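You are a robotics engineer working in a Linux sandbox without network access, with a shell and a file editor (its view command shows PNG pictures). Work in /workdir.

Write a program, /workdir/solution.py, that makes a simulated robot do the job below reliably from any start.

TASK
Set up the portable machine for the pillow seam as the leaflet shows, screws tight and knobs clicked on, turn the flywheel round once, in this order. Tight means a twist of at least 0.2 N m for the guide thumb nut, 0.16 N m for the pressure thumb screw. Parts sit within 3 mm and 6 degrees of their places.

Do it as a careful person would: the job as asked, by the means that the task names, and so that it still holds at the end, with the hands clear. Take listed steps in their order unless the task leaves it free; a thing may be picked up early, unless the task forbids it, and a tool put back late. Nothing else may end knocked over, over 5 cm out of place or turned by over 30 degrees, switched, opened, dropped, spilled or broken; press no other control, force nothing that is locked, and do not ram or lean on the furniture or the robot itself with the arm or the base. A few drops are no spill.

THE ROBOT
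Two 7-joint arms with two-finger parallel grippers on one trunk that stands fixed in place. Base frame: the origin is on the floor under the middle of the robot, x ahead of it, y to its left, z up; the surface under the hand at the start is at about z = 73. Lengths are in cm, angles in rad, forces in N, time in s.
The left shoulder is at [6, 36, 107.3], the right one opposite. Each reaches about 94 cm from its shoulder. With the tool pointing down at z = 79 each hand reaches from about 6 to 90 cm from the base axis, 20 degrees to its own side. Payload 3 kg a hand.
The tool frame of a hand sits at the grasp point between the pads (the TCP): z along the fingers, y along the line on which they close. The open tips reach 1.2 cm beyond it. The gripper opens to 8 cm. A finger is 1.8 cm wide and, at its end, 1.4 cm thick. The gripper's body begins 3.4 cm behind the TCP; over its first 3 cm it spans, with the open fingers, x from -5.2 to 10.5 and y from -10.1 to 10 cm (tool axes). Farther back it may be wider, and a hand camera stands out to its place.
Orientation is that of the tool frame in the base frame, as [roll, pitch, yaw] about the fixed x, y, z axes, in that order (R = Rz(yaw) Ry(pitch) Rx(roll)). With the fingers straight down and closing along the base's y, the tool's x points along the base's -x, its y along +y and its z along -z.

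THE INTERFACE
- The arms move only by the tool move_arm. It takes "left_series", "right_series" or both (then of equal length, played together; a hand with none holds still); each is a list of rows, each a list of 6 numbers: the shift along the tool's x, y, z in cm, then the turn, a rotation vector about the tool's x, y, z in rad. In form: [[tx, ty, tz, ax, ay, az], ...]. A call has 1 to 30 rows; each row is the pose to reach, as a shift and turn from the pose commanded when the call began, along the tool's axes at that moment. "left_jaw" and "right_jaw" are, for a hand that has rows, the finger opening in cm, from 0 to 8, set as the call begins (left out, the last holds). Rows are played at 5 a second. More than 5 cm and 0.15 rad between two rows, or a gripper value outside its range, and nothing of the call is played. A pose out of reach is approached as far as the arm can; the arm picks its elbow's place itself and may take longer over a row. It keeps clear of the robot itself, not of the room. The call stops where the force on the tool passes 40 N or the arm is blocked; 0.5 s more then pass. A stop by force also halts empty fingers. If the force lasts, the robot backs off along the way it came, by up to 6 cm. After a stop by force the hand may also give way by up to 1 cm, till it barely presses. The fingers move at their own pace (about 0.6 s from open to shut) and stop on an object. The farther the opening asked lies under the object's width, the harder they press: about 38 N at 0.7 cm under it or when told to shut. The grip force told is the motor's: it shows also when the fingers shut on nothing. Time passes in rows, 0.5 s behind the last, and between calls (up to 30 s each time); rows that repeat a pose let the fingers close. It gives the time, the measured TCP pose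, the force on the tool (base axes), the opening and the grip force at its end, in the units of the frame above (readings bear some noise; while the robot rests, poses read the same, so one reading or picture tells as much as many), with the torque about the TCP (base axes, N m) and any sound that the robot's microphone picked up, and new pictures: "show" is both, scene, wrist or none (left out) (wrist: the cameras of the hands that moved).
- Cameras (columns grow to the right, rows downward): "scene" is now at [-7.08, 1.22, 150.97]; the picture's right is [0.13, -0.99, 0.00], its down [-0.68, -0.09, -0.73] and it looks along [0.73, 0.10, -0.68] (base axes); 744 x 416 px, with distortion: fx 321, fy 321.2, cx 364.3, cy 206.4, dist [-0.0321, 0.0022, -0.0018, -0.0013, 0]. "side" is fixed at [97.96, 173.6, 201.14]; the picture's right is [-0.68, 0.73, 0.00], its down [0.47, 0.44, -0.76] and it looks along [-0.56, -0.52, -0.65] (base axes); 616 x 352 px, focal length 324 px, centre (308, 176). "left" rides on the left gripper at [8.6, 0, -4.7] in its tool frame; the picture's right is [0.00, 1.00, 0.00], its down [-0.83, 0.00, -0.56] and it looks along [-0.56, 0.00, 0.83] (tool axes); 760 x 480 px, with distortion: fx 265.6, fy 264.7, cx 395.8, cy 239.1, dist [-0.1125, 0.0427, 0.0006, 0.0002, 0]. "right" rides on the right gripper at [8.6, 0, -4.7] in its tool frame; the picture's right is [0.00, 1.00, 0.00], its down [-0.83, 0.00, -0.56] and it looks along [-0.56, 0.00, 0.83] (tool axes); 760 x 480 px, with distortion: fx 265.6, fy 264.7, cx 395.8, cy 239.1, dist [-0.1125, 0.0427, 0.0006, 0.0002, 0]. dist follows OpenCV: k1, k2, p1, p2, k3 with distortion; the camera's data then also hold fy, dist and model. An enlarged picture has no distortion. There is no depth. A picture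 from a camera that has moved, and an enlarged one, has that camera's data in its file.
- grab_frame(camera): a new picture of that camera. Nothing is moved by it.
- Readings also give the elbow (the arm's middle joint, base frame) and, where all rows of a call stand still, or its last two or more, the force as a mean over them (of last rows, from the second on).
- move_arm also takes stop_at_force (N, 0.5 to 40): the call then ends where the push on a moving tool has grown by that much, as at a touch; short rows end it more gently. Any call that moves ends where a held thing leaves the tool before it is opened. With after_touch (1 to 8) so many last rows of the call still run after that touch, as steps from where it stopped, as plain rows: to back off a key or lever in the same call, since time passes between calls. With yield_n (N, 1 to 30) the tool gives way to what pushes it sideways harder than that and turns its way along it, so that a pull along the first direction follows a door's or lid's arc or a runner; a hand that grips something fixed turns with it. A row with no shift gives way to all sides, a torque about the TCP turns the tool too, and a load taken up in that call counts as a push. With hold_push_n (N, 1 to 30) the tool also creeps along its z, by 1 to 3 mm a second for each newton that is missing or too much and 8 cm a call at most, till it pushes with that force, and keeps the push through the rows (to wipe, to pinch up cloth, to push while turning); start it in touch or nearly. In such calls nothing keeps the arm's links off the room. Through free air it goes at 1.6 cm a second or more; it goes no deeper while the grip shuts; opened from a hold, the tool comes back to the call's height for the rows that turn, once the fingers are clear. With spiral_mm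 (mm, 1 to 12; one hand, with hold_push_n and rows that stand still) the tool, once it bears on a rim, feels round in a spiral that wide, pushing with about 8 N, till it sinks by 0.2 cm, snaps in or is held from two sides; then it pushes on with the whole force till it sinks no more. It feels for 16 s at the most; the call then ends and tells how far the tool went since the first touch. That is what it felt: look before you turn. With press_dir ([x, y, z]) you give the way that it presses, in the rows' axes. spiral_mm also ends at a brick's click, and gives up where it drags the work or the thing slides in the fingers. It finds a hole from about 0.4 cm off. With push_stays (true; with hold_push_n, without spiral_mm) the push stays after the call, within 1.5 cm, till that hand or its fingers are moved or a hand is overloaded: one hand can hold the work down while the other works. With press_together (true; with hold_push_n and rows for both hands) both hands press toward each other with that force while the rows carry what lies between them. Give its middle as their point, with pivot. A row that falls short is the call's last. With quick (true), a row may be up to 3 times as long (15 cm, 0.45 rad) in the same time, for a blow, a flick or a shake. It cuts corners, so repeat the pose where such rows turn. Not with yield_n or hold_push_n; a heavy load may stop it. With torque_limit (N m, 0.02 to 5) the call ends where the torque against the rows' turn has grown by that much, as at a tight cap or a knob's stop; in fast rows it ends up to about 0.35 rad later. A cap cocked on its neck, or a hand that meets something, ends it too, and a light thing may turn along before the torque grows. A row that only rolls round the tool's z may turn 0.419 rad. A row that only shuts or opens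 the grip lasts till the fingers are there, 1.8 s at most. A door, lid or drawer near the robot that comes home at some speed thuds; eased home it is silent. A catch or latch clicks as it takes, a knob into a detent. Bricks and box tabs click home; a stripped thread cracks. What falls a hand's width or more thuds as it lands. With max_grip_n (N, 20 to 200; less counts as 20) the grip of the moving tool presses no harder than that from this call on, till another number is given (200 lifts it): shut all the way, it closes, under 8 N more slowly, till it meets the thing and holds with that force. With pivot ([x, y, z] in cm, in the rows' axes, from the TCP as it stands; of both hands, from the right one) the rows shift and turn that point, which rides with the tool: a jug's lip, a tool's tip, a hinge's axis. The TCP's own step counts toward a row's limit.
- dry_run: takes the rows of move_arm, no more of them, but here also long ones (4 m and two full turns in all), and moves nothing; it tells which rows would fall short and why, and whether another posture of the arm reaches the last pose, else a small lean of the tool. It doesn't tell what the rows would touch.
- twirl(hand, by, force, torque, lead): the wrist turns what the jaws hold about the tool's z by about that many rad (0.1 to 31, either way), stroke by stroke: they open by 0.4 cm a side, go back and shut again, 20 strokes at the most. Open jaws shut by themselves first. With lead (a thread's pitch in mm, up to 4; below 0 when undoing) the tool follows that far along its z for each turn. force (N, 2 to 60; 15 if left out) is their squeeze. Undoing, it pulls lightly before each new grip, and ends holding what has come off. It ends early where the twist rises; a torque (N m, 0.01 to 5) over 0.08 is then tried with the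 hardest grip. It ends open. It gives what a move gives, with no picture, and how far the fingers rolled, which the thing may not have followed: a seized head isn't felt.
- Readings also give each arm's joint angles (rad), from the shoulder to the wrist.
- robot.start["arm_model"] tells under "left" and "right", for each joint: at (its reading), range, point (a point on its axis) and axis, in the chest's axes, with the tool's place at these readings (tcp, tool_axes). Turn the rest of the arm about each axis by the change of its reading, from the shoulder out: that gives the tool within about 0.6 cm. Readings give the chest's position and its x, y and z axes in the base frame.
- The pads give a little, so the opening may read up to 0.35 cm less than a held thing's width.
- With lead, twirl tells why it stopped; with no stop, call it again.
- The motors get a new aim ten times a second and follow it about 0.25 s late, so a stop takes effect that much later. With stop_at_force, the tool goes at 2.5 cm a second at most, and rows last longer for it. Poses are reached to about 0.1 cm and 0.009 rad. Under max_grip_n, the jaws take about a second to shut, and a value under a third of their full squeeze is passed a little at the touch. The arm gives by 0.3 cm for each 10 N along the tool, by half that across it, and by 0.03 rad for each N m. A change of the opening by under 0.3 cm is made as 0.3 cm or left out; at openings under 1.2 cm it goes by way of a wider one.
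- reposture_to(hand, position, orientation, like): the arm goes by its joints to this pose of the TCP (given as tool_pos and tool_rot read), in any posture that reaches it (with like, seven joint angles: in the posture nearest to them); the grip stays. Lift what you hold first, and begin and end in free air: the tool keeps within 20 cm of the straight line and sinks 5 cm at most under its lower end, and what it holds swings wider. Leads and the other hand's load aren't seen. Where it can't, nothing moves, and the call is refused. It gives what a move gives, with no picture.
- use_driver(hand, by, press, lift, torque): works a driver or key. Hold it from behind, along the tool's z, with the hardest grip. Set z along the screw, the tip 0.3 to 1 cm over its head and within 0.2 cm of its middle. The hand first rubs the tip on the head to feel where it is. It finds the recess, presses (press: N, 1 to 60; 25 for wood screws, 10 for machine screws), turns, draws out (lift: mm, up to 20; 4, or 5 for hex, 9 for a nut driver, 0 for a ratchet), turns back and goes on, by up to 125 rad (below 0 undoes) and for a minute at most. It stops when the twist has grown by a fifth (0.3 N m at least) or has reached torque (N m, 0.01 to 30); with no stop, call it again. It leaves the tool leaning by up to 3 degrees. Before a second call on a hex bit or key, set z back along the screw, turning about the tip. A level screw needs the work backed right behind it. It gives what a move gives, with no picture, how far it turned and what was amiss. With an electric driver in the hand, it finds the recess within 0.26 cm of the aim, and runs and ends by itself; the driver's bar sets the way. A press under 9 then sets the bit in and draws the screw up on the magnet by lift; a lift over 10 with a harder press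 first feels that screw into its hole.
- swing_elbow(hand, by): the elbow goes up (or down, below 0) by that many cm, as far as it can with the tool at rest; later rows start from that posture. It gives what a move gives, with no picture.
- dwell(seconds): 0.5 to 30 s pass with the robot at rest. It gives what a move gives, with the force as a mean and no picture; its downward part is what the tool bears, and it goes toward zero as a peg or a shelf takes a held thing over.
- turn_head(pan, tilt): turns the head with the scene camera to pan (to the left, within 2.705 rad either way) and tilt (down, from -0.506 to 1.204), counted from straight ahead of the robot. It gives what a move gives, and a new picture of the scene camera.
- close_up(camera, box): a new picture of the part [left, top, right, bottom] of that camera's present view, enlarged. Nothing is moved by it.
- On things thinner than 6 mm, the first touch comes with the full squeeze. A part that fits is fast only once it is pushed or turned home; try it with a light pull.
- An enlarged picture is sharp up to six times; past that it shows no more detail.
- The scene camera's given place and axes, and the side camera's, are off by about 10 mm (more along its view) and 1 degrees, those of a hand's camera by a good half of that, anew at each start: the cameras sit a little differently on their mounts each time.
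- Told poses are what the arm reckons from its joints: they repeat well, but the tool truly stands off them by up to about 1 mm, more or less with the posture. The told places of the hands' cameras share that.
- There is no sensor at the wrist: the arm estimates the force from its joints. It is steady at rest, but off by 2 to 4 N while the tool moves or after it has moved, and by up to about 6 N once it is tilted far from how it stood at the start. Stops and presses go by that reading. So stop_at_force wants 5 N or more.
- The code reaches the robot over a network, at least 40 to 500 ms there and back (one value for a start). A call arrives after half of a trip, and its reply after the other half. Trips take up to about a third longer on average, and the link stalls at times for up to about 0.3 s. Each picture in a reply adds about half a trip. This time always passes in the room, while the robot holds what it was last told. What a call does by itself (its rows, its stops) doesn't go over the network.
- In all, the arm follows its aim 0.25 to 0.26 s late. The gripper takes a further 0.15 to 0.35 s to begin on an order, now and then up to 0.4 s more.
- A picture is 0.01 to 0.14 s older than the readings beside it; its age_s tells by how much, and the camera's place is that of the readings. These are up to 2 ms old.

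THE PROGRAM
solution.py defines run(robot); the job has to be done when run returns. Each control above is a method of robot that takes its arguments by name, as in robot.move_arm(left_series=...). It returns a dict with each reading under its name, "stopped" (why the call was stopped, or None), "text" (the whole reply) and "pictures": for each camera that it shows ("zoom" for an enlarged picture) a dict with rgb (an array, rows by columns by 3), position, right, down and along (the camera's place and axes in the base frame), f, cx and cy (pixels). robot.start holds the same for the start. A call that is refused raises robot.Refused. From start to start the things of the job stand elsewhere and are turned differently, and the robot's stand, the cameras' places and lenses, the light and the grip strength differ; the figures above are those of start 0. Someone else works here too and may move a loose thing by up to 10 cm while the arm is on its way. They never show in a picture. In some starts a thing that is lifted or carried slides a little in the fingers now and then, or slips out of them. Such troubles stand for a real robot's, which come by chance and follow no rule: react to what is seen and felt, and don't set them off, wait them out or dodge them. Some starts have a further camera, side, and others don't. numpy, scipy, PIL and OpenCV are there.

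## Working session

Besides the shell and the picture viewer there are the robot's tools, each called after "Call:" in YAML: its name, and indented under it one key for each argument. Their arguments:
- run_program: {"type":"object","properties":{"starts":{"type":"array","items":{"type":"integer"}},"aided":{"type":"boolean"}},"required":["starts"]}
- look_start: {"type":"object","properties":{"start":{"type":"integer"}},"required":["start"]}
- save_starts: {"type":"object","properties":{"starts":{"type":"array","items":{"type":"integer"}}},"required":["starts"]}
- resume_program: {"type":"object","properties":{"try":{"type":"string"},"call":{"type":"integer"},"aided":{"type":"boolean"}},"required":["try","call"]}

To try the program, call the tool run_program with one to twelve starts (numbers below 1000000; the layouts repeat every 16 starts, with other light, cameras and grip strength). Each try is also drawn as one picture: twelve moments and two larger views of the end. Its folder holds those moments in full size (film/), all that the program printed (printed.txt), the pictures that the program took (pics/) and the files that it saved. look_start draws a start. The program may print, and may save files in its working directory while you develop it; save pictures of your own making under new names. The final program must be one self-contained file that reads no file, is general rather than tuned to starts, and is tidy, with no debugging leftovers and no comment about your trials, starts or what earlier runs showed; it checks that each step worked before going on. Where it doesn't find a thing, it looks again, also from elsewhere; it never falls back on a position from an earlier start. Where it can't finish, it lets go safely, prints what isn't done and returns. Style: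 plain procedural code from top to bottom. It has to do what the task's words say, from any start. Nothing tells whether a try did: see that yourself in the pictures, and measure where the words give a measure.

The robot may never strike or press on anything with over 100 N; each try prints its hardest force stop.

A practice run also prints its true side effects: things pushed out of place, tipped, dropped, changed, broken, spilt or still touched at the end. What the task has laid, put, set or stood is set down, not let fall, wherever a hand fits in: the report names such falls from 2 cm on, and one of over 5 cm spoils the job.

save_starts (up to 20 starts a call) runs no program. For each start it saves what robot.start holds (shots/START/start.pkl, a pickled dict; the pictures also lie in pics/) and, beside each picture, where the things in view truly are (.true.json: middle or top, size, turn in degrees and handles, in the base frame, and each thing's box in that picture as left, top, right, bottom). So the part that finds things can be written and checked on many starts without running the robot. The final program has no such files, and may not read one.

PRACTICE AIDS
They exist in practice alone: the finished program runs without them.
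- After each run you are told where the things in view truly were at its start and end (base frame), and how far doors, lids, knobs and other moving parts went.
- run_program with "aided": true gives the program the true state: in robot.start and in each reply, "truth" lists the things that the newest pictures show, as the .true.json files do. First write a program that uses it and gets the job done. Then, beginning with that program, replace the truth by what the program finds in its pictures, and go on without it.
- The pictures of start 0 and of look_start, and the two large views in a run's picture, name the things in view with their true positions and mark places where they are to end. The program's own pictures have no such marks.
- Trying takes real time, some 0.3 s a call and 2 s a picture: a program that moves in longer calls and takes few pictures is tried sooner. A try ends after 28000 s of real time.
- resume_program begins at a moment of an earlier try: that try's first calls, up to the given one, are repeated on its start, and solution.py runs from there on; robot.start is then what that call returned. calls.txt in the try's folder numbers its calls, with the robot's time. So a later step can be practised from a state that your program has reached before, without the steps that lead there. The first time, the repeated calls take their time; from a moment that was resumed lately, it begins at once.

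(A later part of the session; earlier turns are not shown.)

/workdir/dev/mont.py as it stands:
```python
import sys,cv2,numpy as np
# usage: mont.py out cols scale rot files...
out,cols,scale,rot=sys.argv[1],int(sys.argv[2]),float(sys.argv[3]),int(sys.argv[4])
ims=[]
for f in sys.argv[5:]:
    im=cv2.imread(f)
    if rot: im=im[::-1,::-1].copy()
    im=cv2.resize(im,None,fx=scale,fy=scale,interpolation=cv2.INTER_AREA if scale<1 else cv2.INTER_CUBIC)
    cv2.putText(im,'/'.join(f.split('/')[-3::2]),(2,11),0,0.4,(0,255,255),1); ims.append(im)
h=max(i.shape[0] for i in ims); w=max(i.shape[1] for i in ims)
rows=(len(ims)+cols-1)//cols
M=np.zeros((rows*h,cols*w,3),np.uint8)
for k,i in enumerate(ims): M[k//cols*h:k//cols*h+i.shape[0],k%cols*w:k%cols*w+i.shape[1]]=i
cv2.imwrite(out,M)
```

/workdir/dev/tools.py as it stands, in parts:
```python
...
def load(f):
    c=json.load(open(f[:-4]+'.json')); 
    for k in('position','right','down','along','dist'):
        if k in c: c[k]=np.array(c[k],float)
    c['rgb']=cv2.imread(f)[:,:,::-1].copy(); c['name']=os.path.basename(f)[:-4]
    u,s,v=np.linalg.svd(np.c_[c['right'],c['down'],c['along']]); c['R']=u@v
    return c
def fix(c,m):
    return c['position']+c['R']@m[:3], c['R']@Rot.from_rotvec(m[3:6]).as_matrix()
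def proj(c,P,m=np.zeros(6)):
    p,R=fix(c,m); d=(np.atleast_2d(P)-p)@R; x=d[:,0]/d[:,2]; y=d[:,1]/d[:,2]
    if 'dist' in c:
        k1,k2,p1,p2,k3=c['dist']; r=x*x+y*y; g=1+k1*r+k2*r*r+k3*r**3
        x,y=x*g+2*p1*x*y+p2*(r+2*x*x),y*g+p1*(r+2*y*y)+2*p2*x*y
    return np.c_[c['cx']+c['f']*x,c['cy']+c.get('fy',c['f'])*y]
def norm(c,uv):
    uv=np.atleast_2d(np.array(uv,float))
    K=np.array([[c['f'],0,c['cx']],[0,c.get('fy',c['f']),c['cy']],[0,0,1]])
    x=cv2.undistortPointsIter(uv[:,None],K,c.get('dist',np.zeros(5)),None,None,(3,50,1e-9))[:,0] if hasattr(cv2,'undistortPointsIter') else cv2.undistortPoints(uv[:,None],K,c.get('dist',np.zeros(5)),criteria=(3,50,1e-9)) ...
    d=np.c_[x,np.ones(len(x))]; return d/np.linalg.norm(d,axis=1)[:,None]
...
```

View /workdir/pics/a.png

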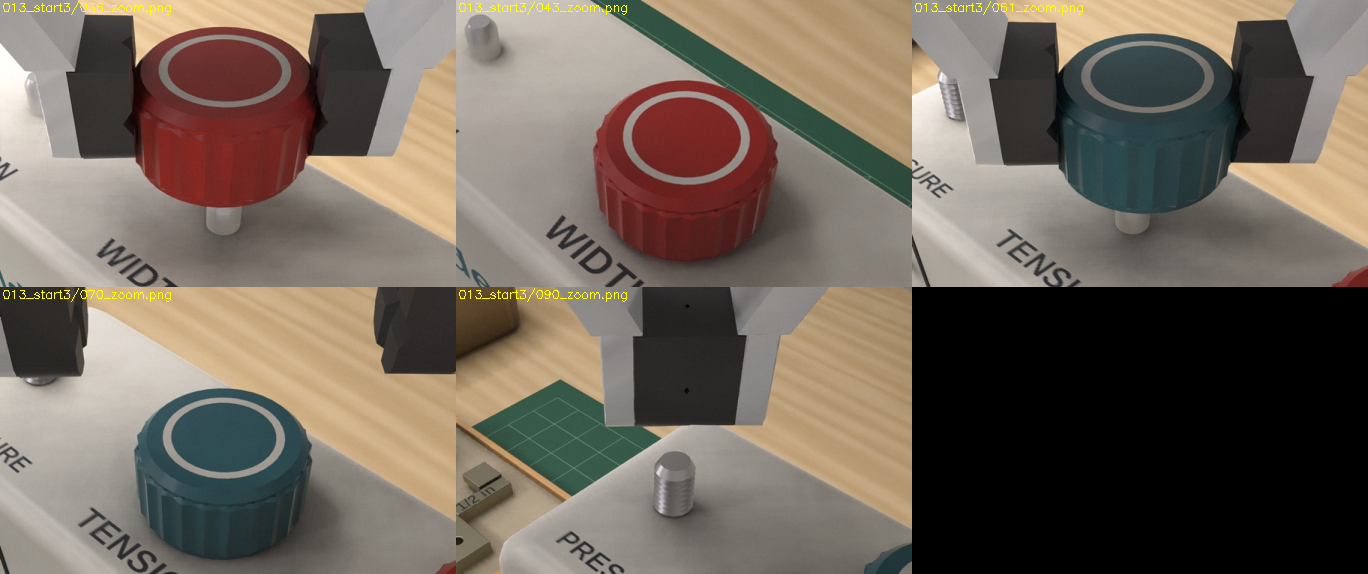

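View /workdir/runs/013_start3/film.png

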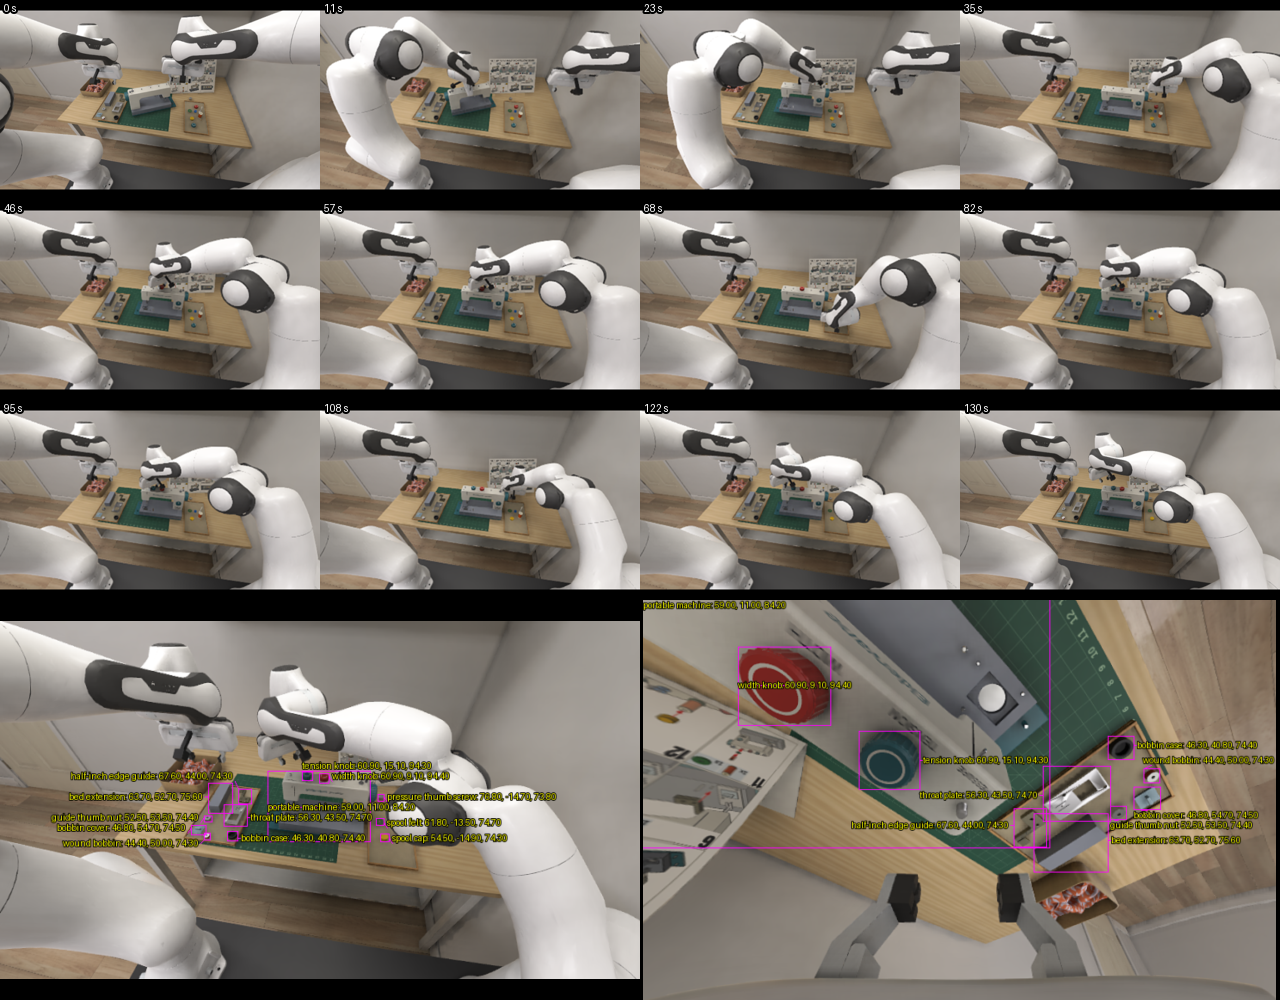

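```bash
cd /workdir && cat > dev/ortho.py <<'E'
import sys; sys.path.insert(0,'dev')
from tools import *
def ortho(c,m=np.zeros(6),z=73,x=(25,115),y=(-65,95),s=0.4):
    X,Y=np.meshgrid(np.arange(x[1],x[0],-s),np.arange(y[1],y[0],-s),indexing='ij')
    P=np.c_[X.ravel(),Y.ravel(),np.full(X.size,z)]
    uv=proj(c,P,m).astype(np.float32); p,R=fix(c,m); uv[((P-p)@R)[:,2]<1]=-1
    im=cv2.remap(c['rgb'],uv[:,0].reshape(X.shape),uv[:,1].reshape(X.shape),cv2.INTER_LINEAR)[:,:,::-1].copy()
    for a in range(30,x[1],10):
        cv2.putText(im,str(a),(0,int((x[1]-a)/s)+3),0,.3,(0,255,255))
        for b in range(-60,y[1],10): cv2.circle(im,(int((y[1]-b)/s),int((x[1]-a)/s)),1,(0,0,255) if b else (255,255,0),-1)
    return im
if __name__=='__main__':
    ims=[ortho(load(f'shots/{s}/pics/000_side.png')) for s in range(16)]
    cv2.imwrite('pics/a.png',np.vstack([np.hstack(ims[i:i+4]) for i in range(0,16,4)]))
E
python3 dev/ortho.py; python3 dev/mont.py pics/b.png 2 1 1 runs/005_start5/pics/0{03,08,12,17}_left.png
```

```text
(no output)
```

View /workdir/pics/a.png

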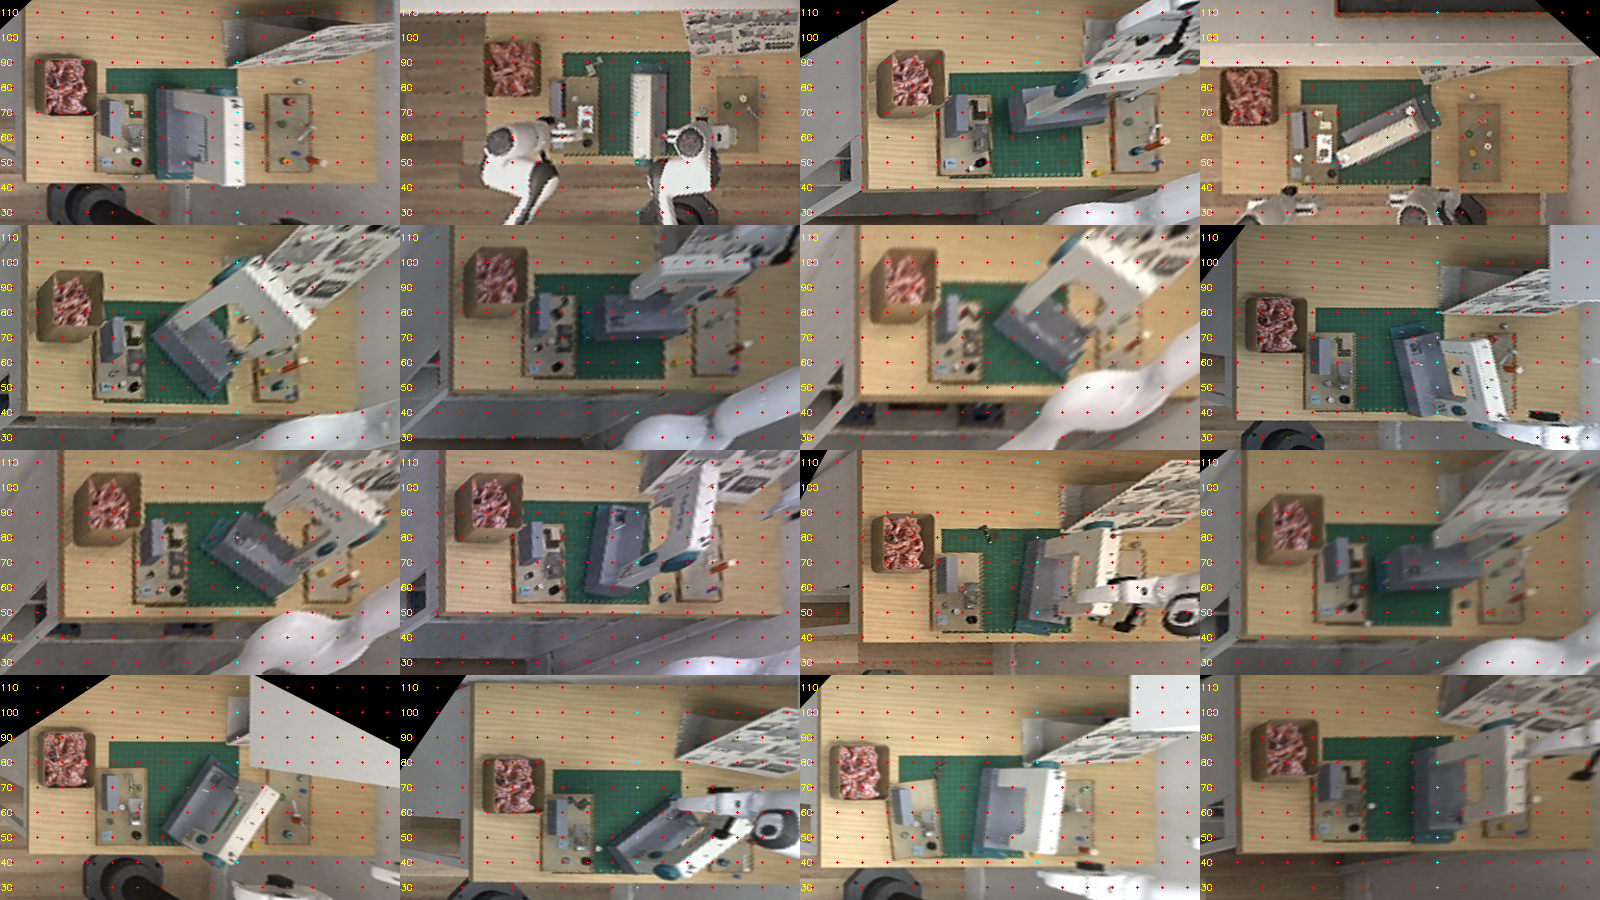

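View /workdir/pics/b.png

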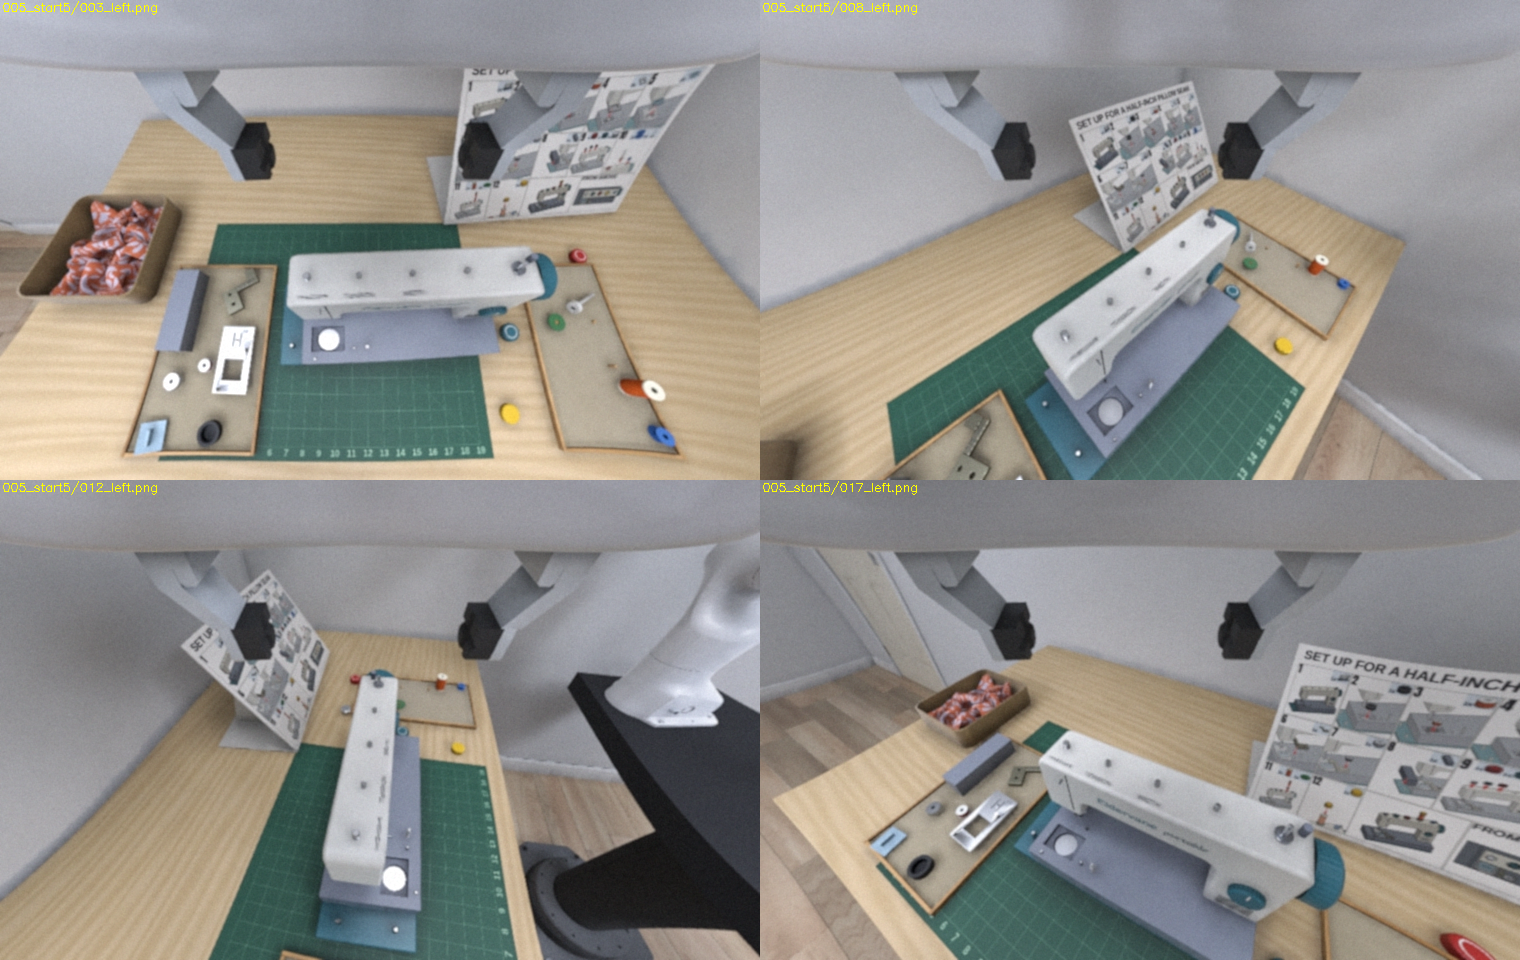

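```bash
cd /workdir && python3 dev/mont.py pics/a.png 2 1.1 0 shots/3/pics/000_scene.png shots/3/pics/000_side.png shots/12/pics/000_scene.png shots/12/pics/000_side.png; ls runs/013_start3/film; python3 dev/mont.py pics/b.png 2 1 1 shots/3/pics/000_right.png runs/013_start3/film/*right*
```

```text
00_0s.png
01_11s.png
02_23s.png
03_35s.png
04_46s.png
05_57s.png
06_68s.png
07_82s.png
08_95s.png
09_108s.png
10_122s.png
11_130s.png[ WARN:0@0.019] global loadsave.cpp:275 findDecoder imread_('runs/013_start3/film/*right*'): can't open/read file: check file path/integrity
Traceback (most recent call last):
  File "/workdir/dev/mont.py", line 7, in <module>
    if rot: im=im[::-1,::-1].copy()
               ~~^^^^^^^^^^^
TypeError: 'NoneType' object is not subscriptable
```

View /workdir/pics/a.png

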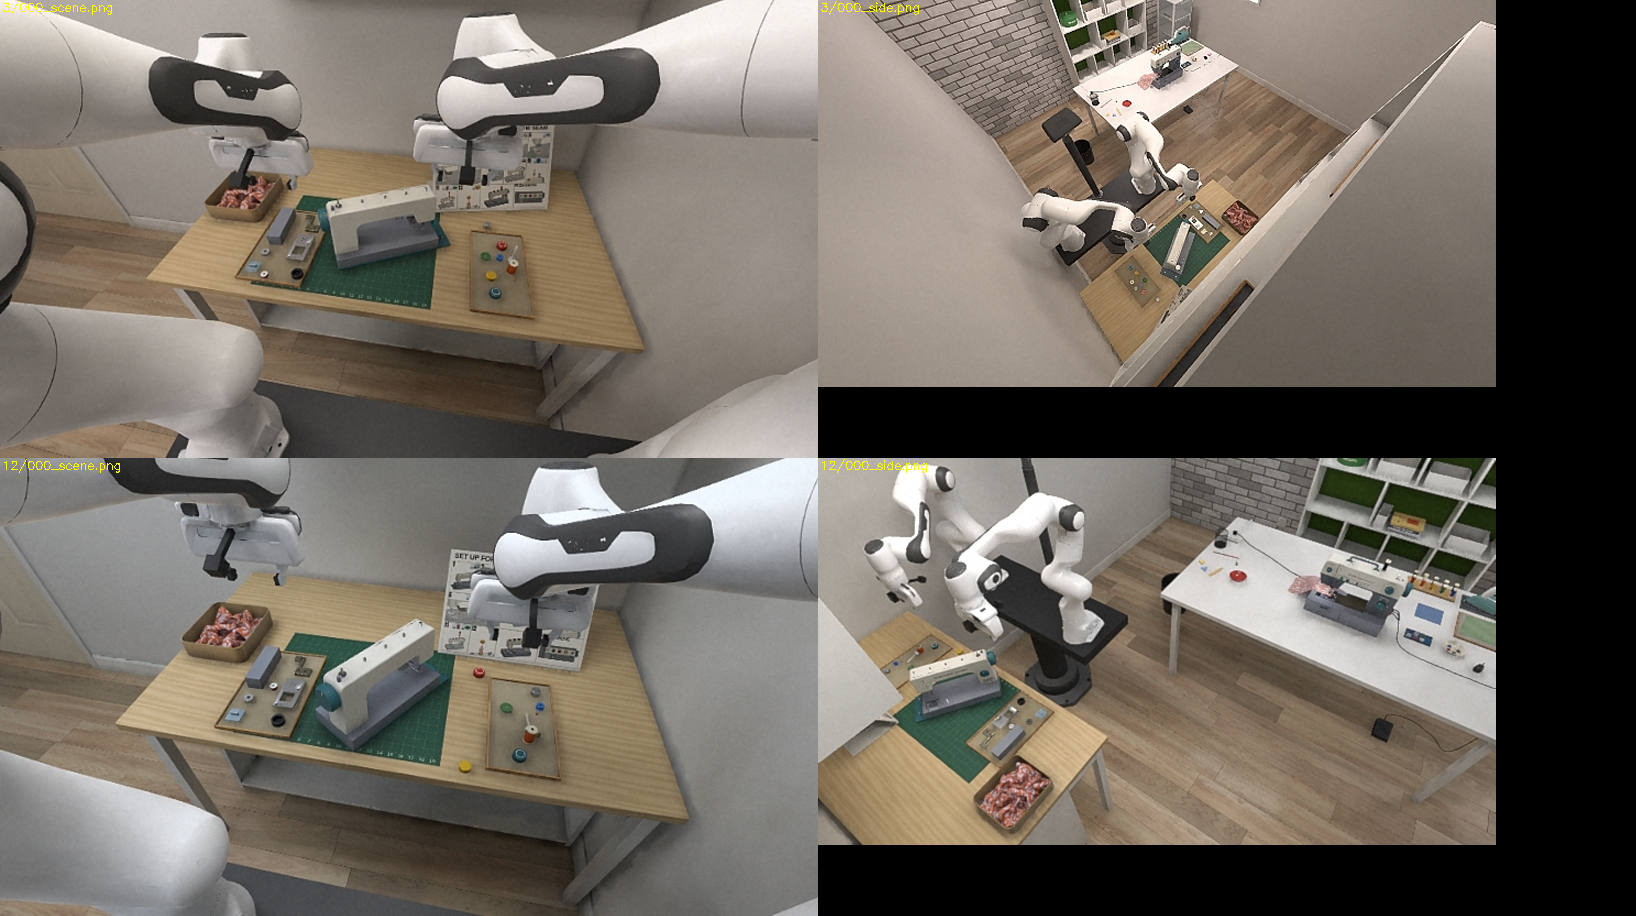

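```bash
mkdir -p /workdir/src && cd /workdir && cat > src/10_head.py <<'E'
"""Sets up the portable sewing machine for the pillow seam, as the leaflet shows.

Lengths are in cm and angles in degrees unless a name says otherwise. A pose is a 4 x 4 matrix.
"""
from itertools import combinations, product
from types import SimpleNamespace

import cv2
import numpy as np
from scipy.optimize import least_squares
from scipy.spatial import cKDTree
from scipy.spatial.transform import Rotation

HANDS = ("left", "right")
UP = np.array([0.0, 0.0, 1.0])

# What the program knows at present; run() fills it in.
now = SimpleNamespace()


# ---------------------------------------------------------------- poses

def frame(position=(0, 0, 0), yaw=0, pitch=0, roll=0):
    pose = np.eye(4)
    pose[:3, :3] = Rotation.from_euler("xyz", [roll, pitch, yaw], degrees=True).as_matrix()
    pose[:3, 3] = position
    return pose


def pointing_down(position, yaw=0, tilt=0):
    """A tool pose. The camera looks toward yaw, and tilt swings the fingertips that way."""
    return frame(position, yaw, 180 - tilt)


def from_twist(twist):
    pose = np.eye(4)
    pose[:3, :3] = Rotation.from_rotvec(twist[3:]).as_matrix()
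    pose[:3, 3] = twist[:3]
    return pose


def to_twist(pose):
    return np.r_[pose[:3, 3], Rotation.from_matrix(pose[:3, :3]).as_rotvec()]


def inverse(pose):
    return np.linalg.inv(pose)


def carry(pose, points):
    return np.asarray(points) @ pose[:3, :3].T + pose[:3, 3]


def shifted(pose, offset):
    pose = pose.copy()
    pose[..., :3, 3] += offset
    return pose


def yaw_of(pose):
    return np.degrees(np.arctan2(pose[1, 0], pose[0, 0]))


def length(vectors):
    return np.linalg.norm(vectors, axis=-1)


def unit(vectors):
    return vectors / (length(vectors)[..., None] + 1e-12)


def between(first, last, step, turn_rad):
    """Evenly spaced poses after first, up to last."""
    twist = to_twist(inverse(first) @ last)
    count = int(np.ceil(max(length(twist[:3]) / step, length(twist[3:]) / turn_rad, 1)))
    return [first @ from_twist(twist * (i + 1) / count) for i in range(count)]


E
cat > dev/mot0.py <<'E'
def call(control, **arguments):
    now.reply = getattr(now.robot, control)(**arguments)
    return now.reply
def tool(hand):
    roll, pitch, yaw = np.degrees(now.reply[hand + "_tool_rot"])
    return frame(now.reply[hand + "_tool_pos"], yaw, pitch, roll)
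def move(hand, *poses, step=4.0, turn_rad=0.13, jaw=None, **options):
    start = tool(hand)
    path = [p for a, b in zip((start,) + poses, poses) for p in between(a, b, step, turn_rad)]
    if jaw is not None: options[hand + "_jaw"] = jaw
    while path:
        rows = [to_twist(inverse(start) @ p).tolist() for p in path[:30]]
        reply = call("move_arm", **{hand + "_series": rows}, **options)
        print(hand, np.round(path[:30][-1][:3,3],1), reply[hand+'_tool_pos'], reply[hand+'_tool_rot'], reply[hand+'_joint angles'], reply['stopped'])
        if reply["stopped"]: return False
        start, path = path[:30][-1], path[30:]
    return True
E
cat src/10_head.py dev/mot0.py > solution.py; cat >> solution.py <<'E'
PARK={'left':(42,44,108),'right':(42,-36,108)}
def run(robot):
    import pickle
    now.robot=robot; now.reply=robot.start; log=[]
    move('right',pointing_down(PARK['right']))
    for hand,s in(('left',1),('right',-1)):
        for x,y,yaw,tilt in((56,7,-20,-5),(62,19,70,-10),(68,27,0,-30),(62,36,-80,0),(52,35,0,5)):
            move(hand,pointing_down((x,5+s*y,106),s*yaw,tilt))
            robot.dwell(seconds=0.5)
            call('grab_frame',camera=hand)
            for l,t in product((90,395),(0,140)): r=robot.close_up(camera=hand,box=[l,t,l+305,t+192])
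            log.append((hand,tool(hand)))
        move(hand,pointing_down(PARK[hand]))
    print(r.keys())
    print(robot.close_up(camera='left',box=[200,0,500,300])['pictures']['zoom']['rgb'].shape)
    robot.grab_frame(camera='scene')
    pickle.dump(log,open('log.pkl','wb'))
E
```

```text
(no output)
```

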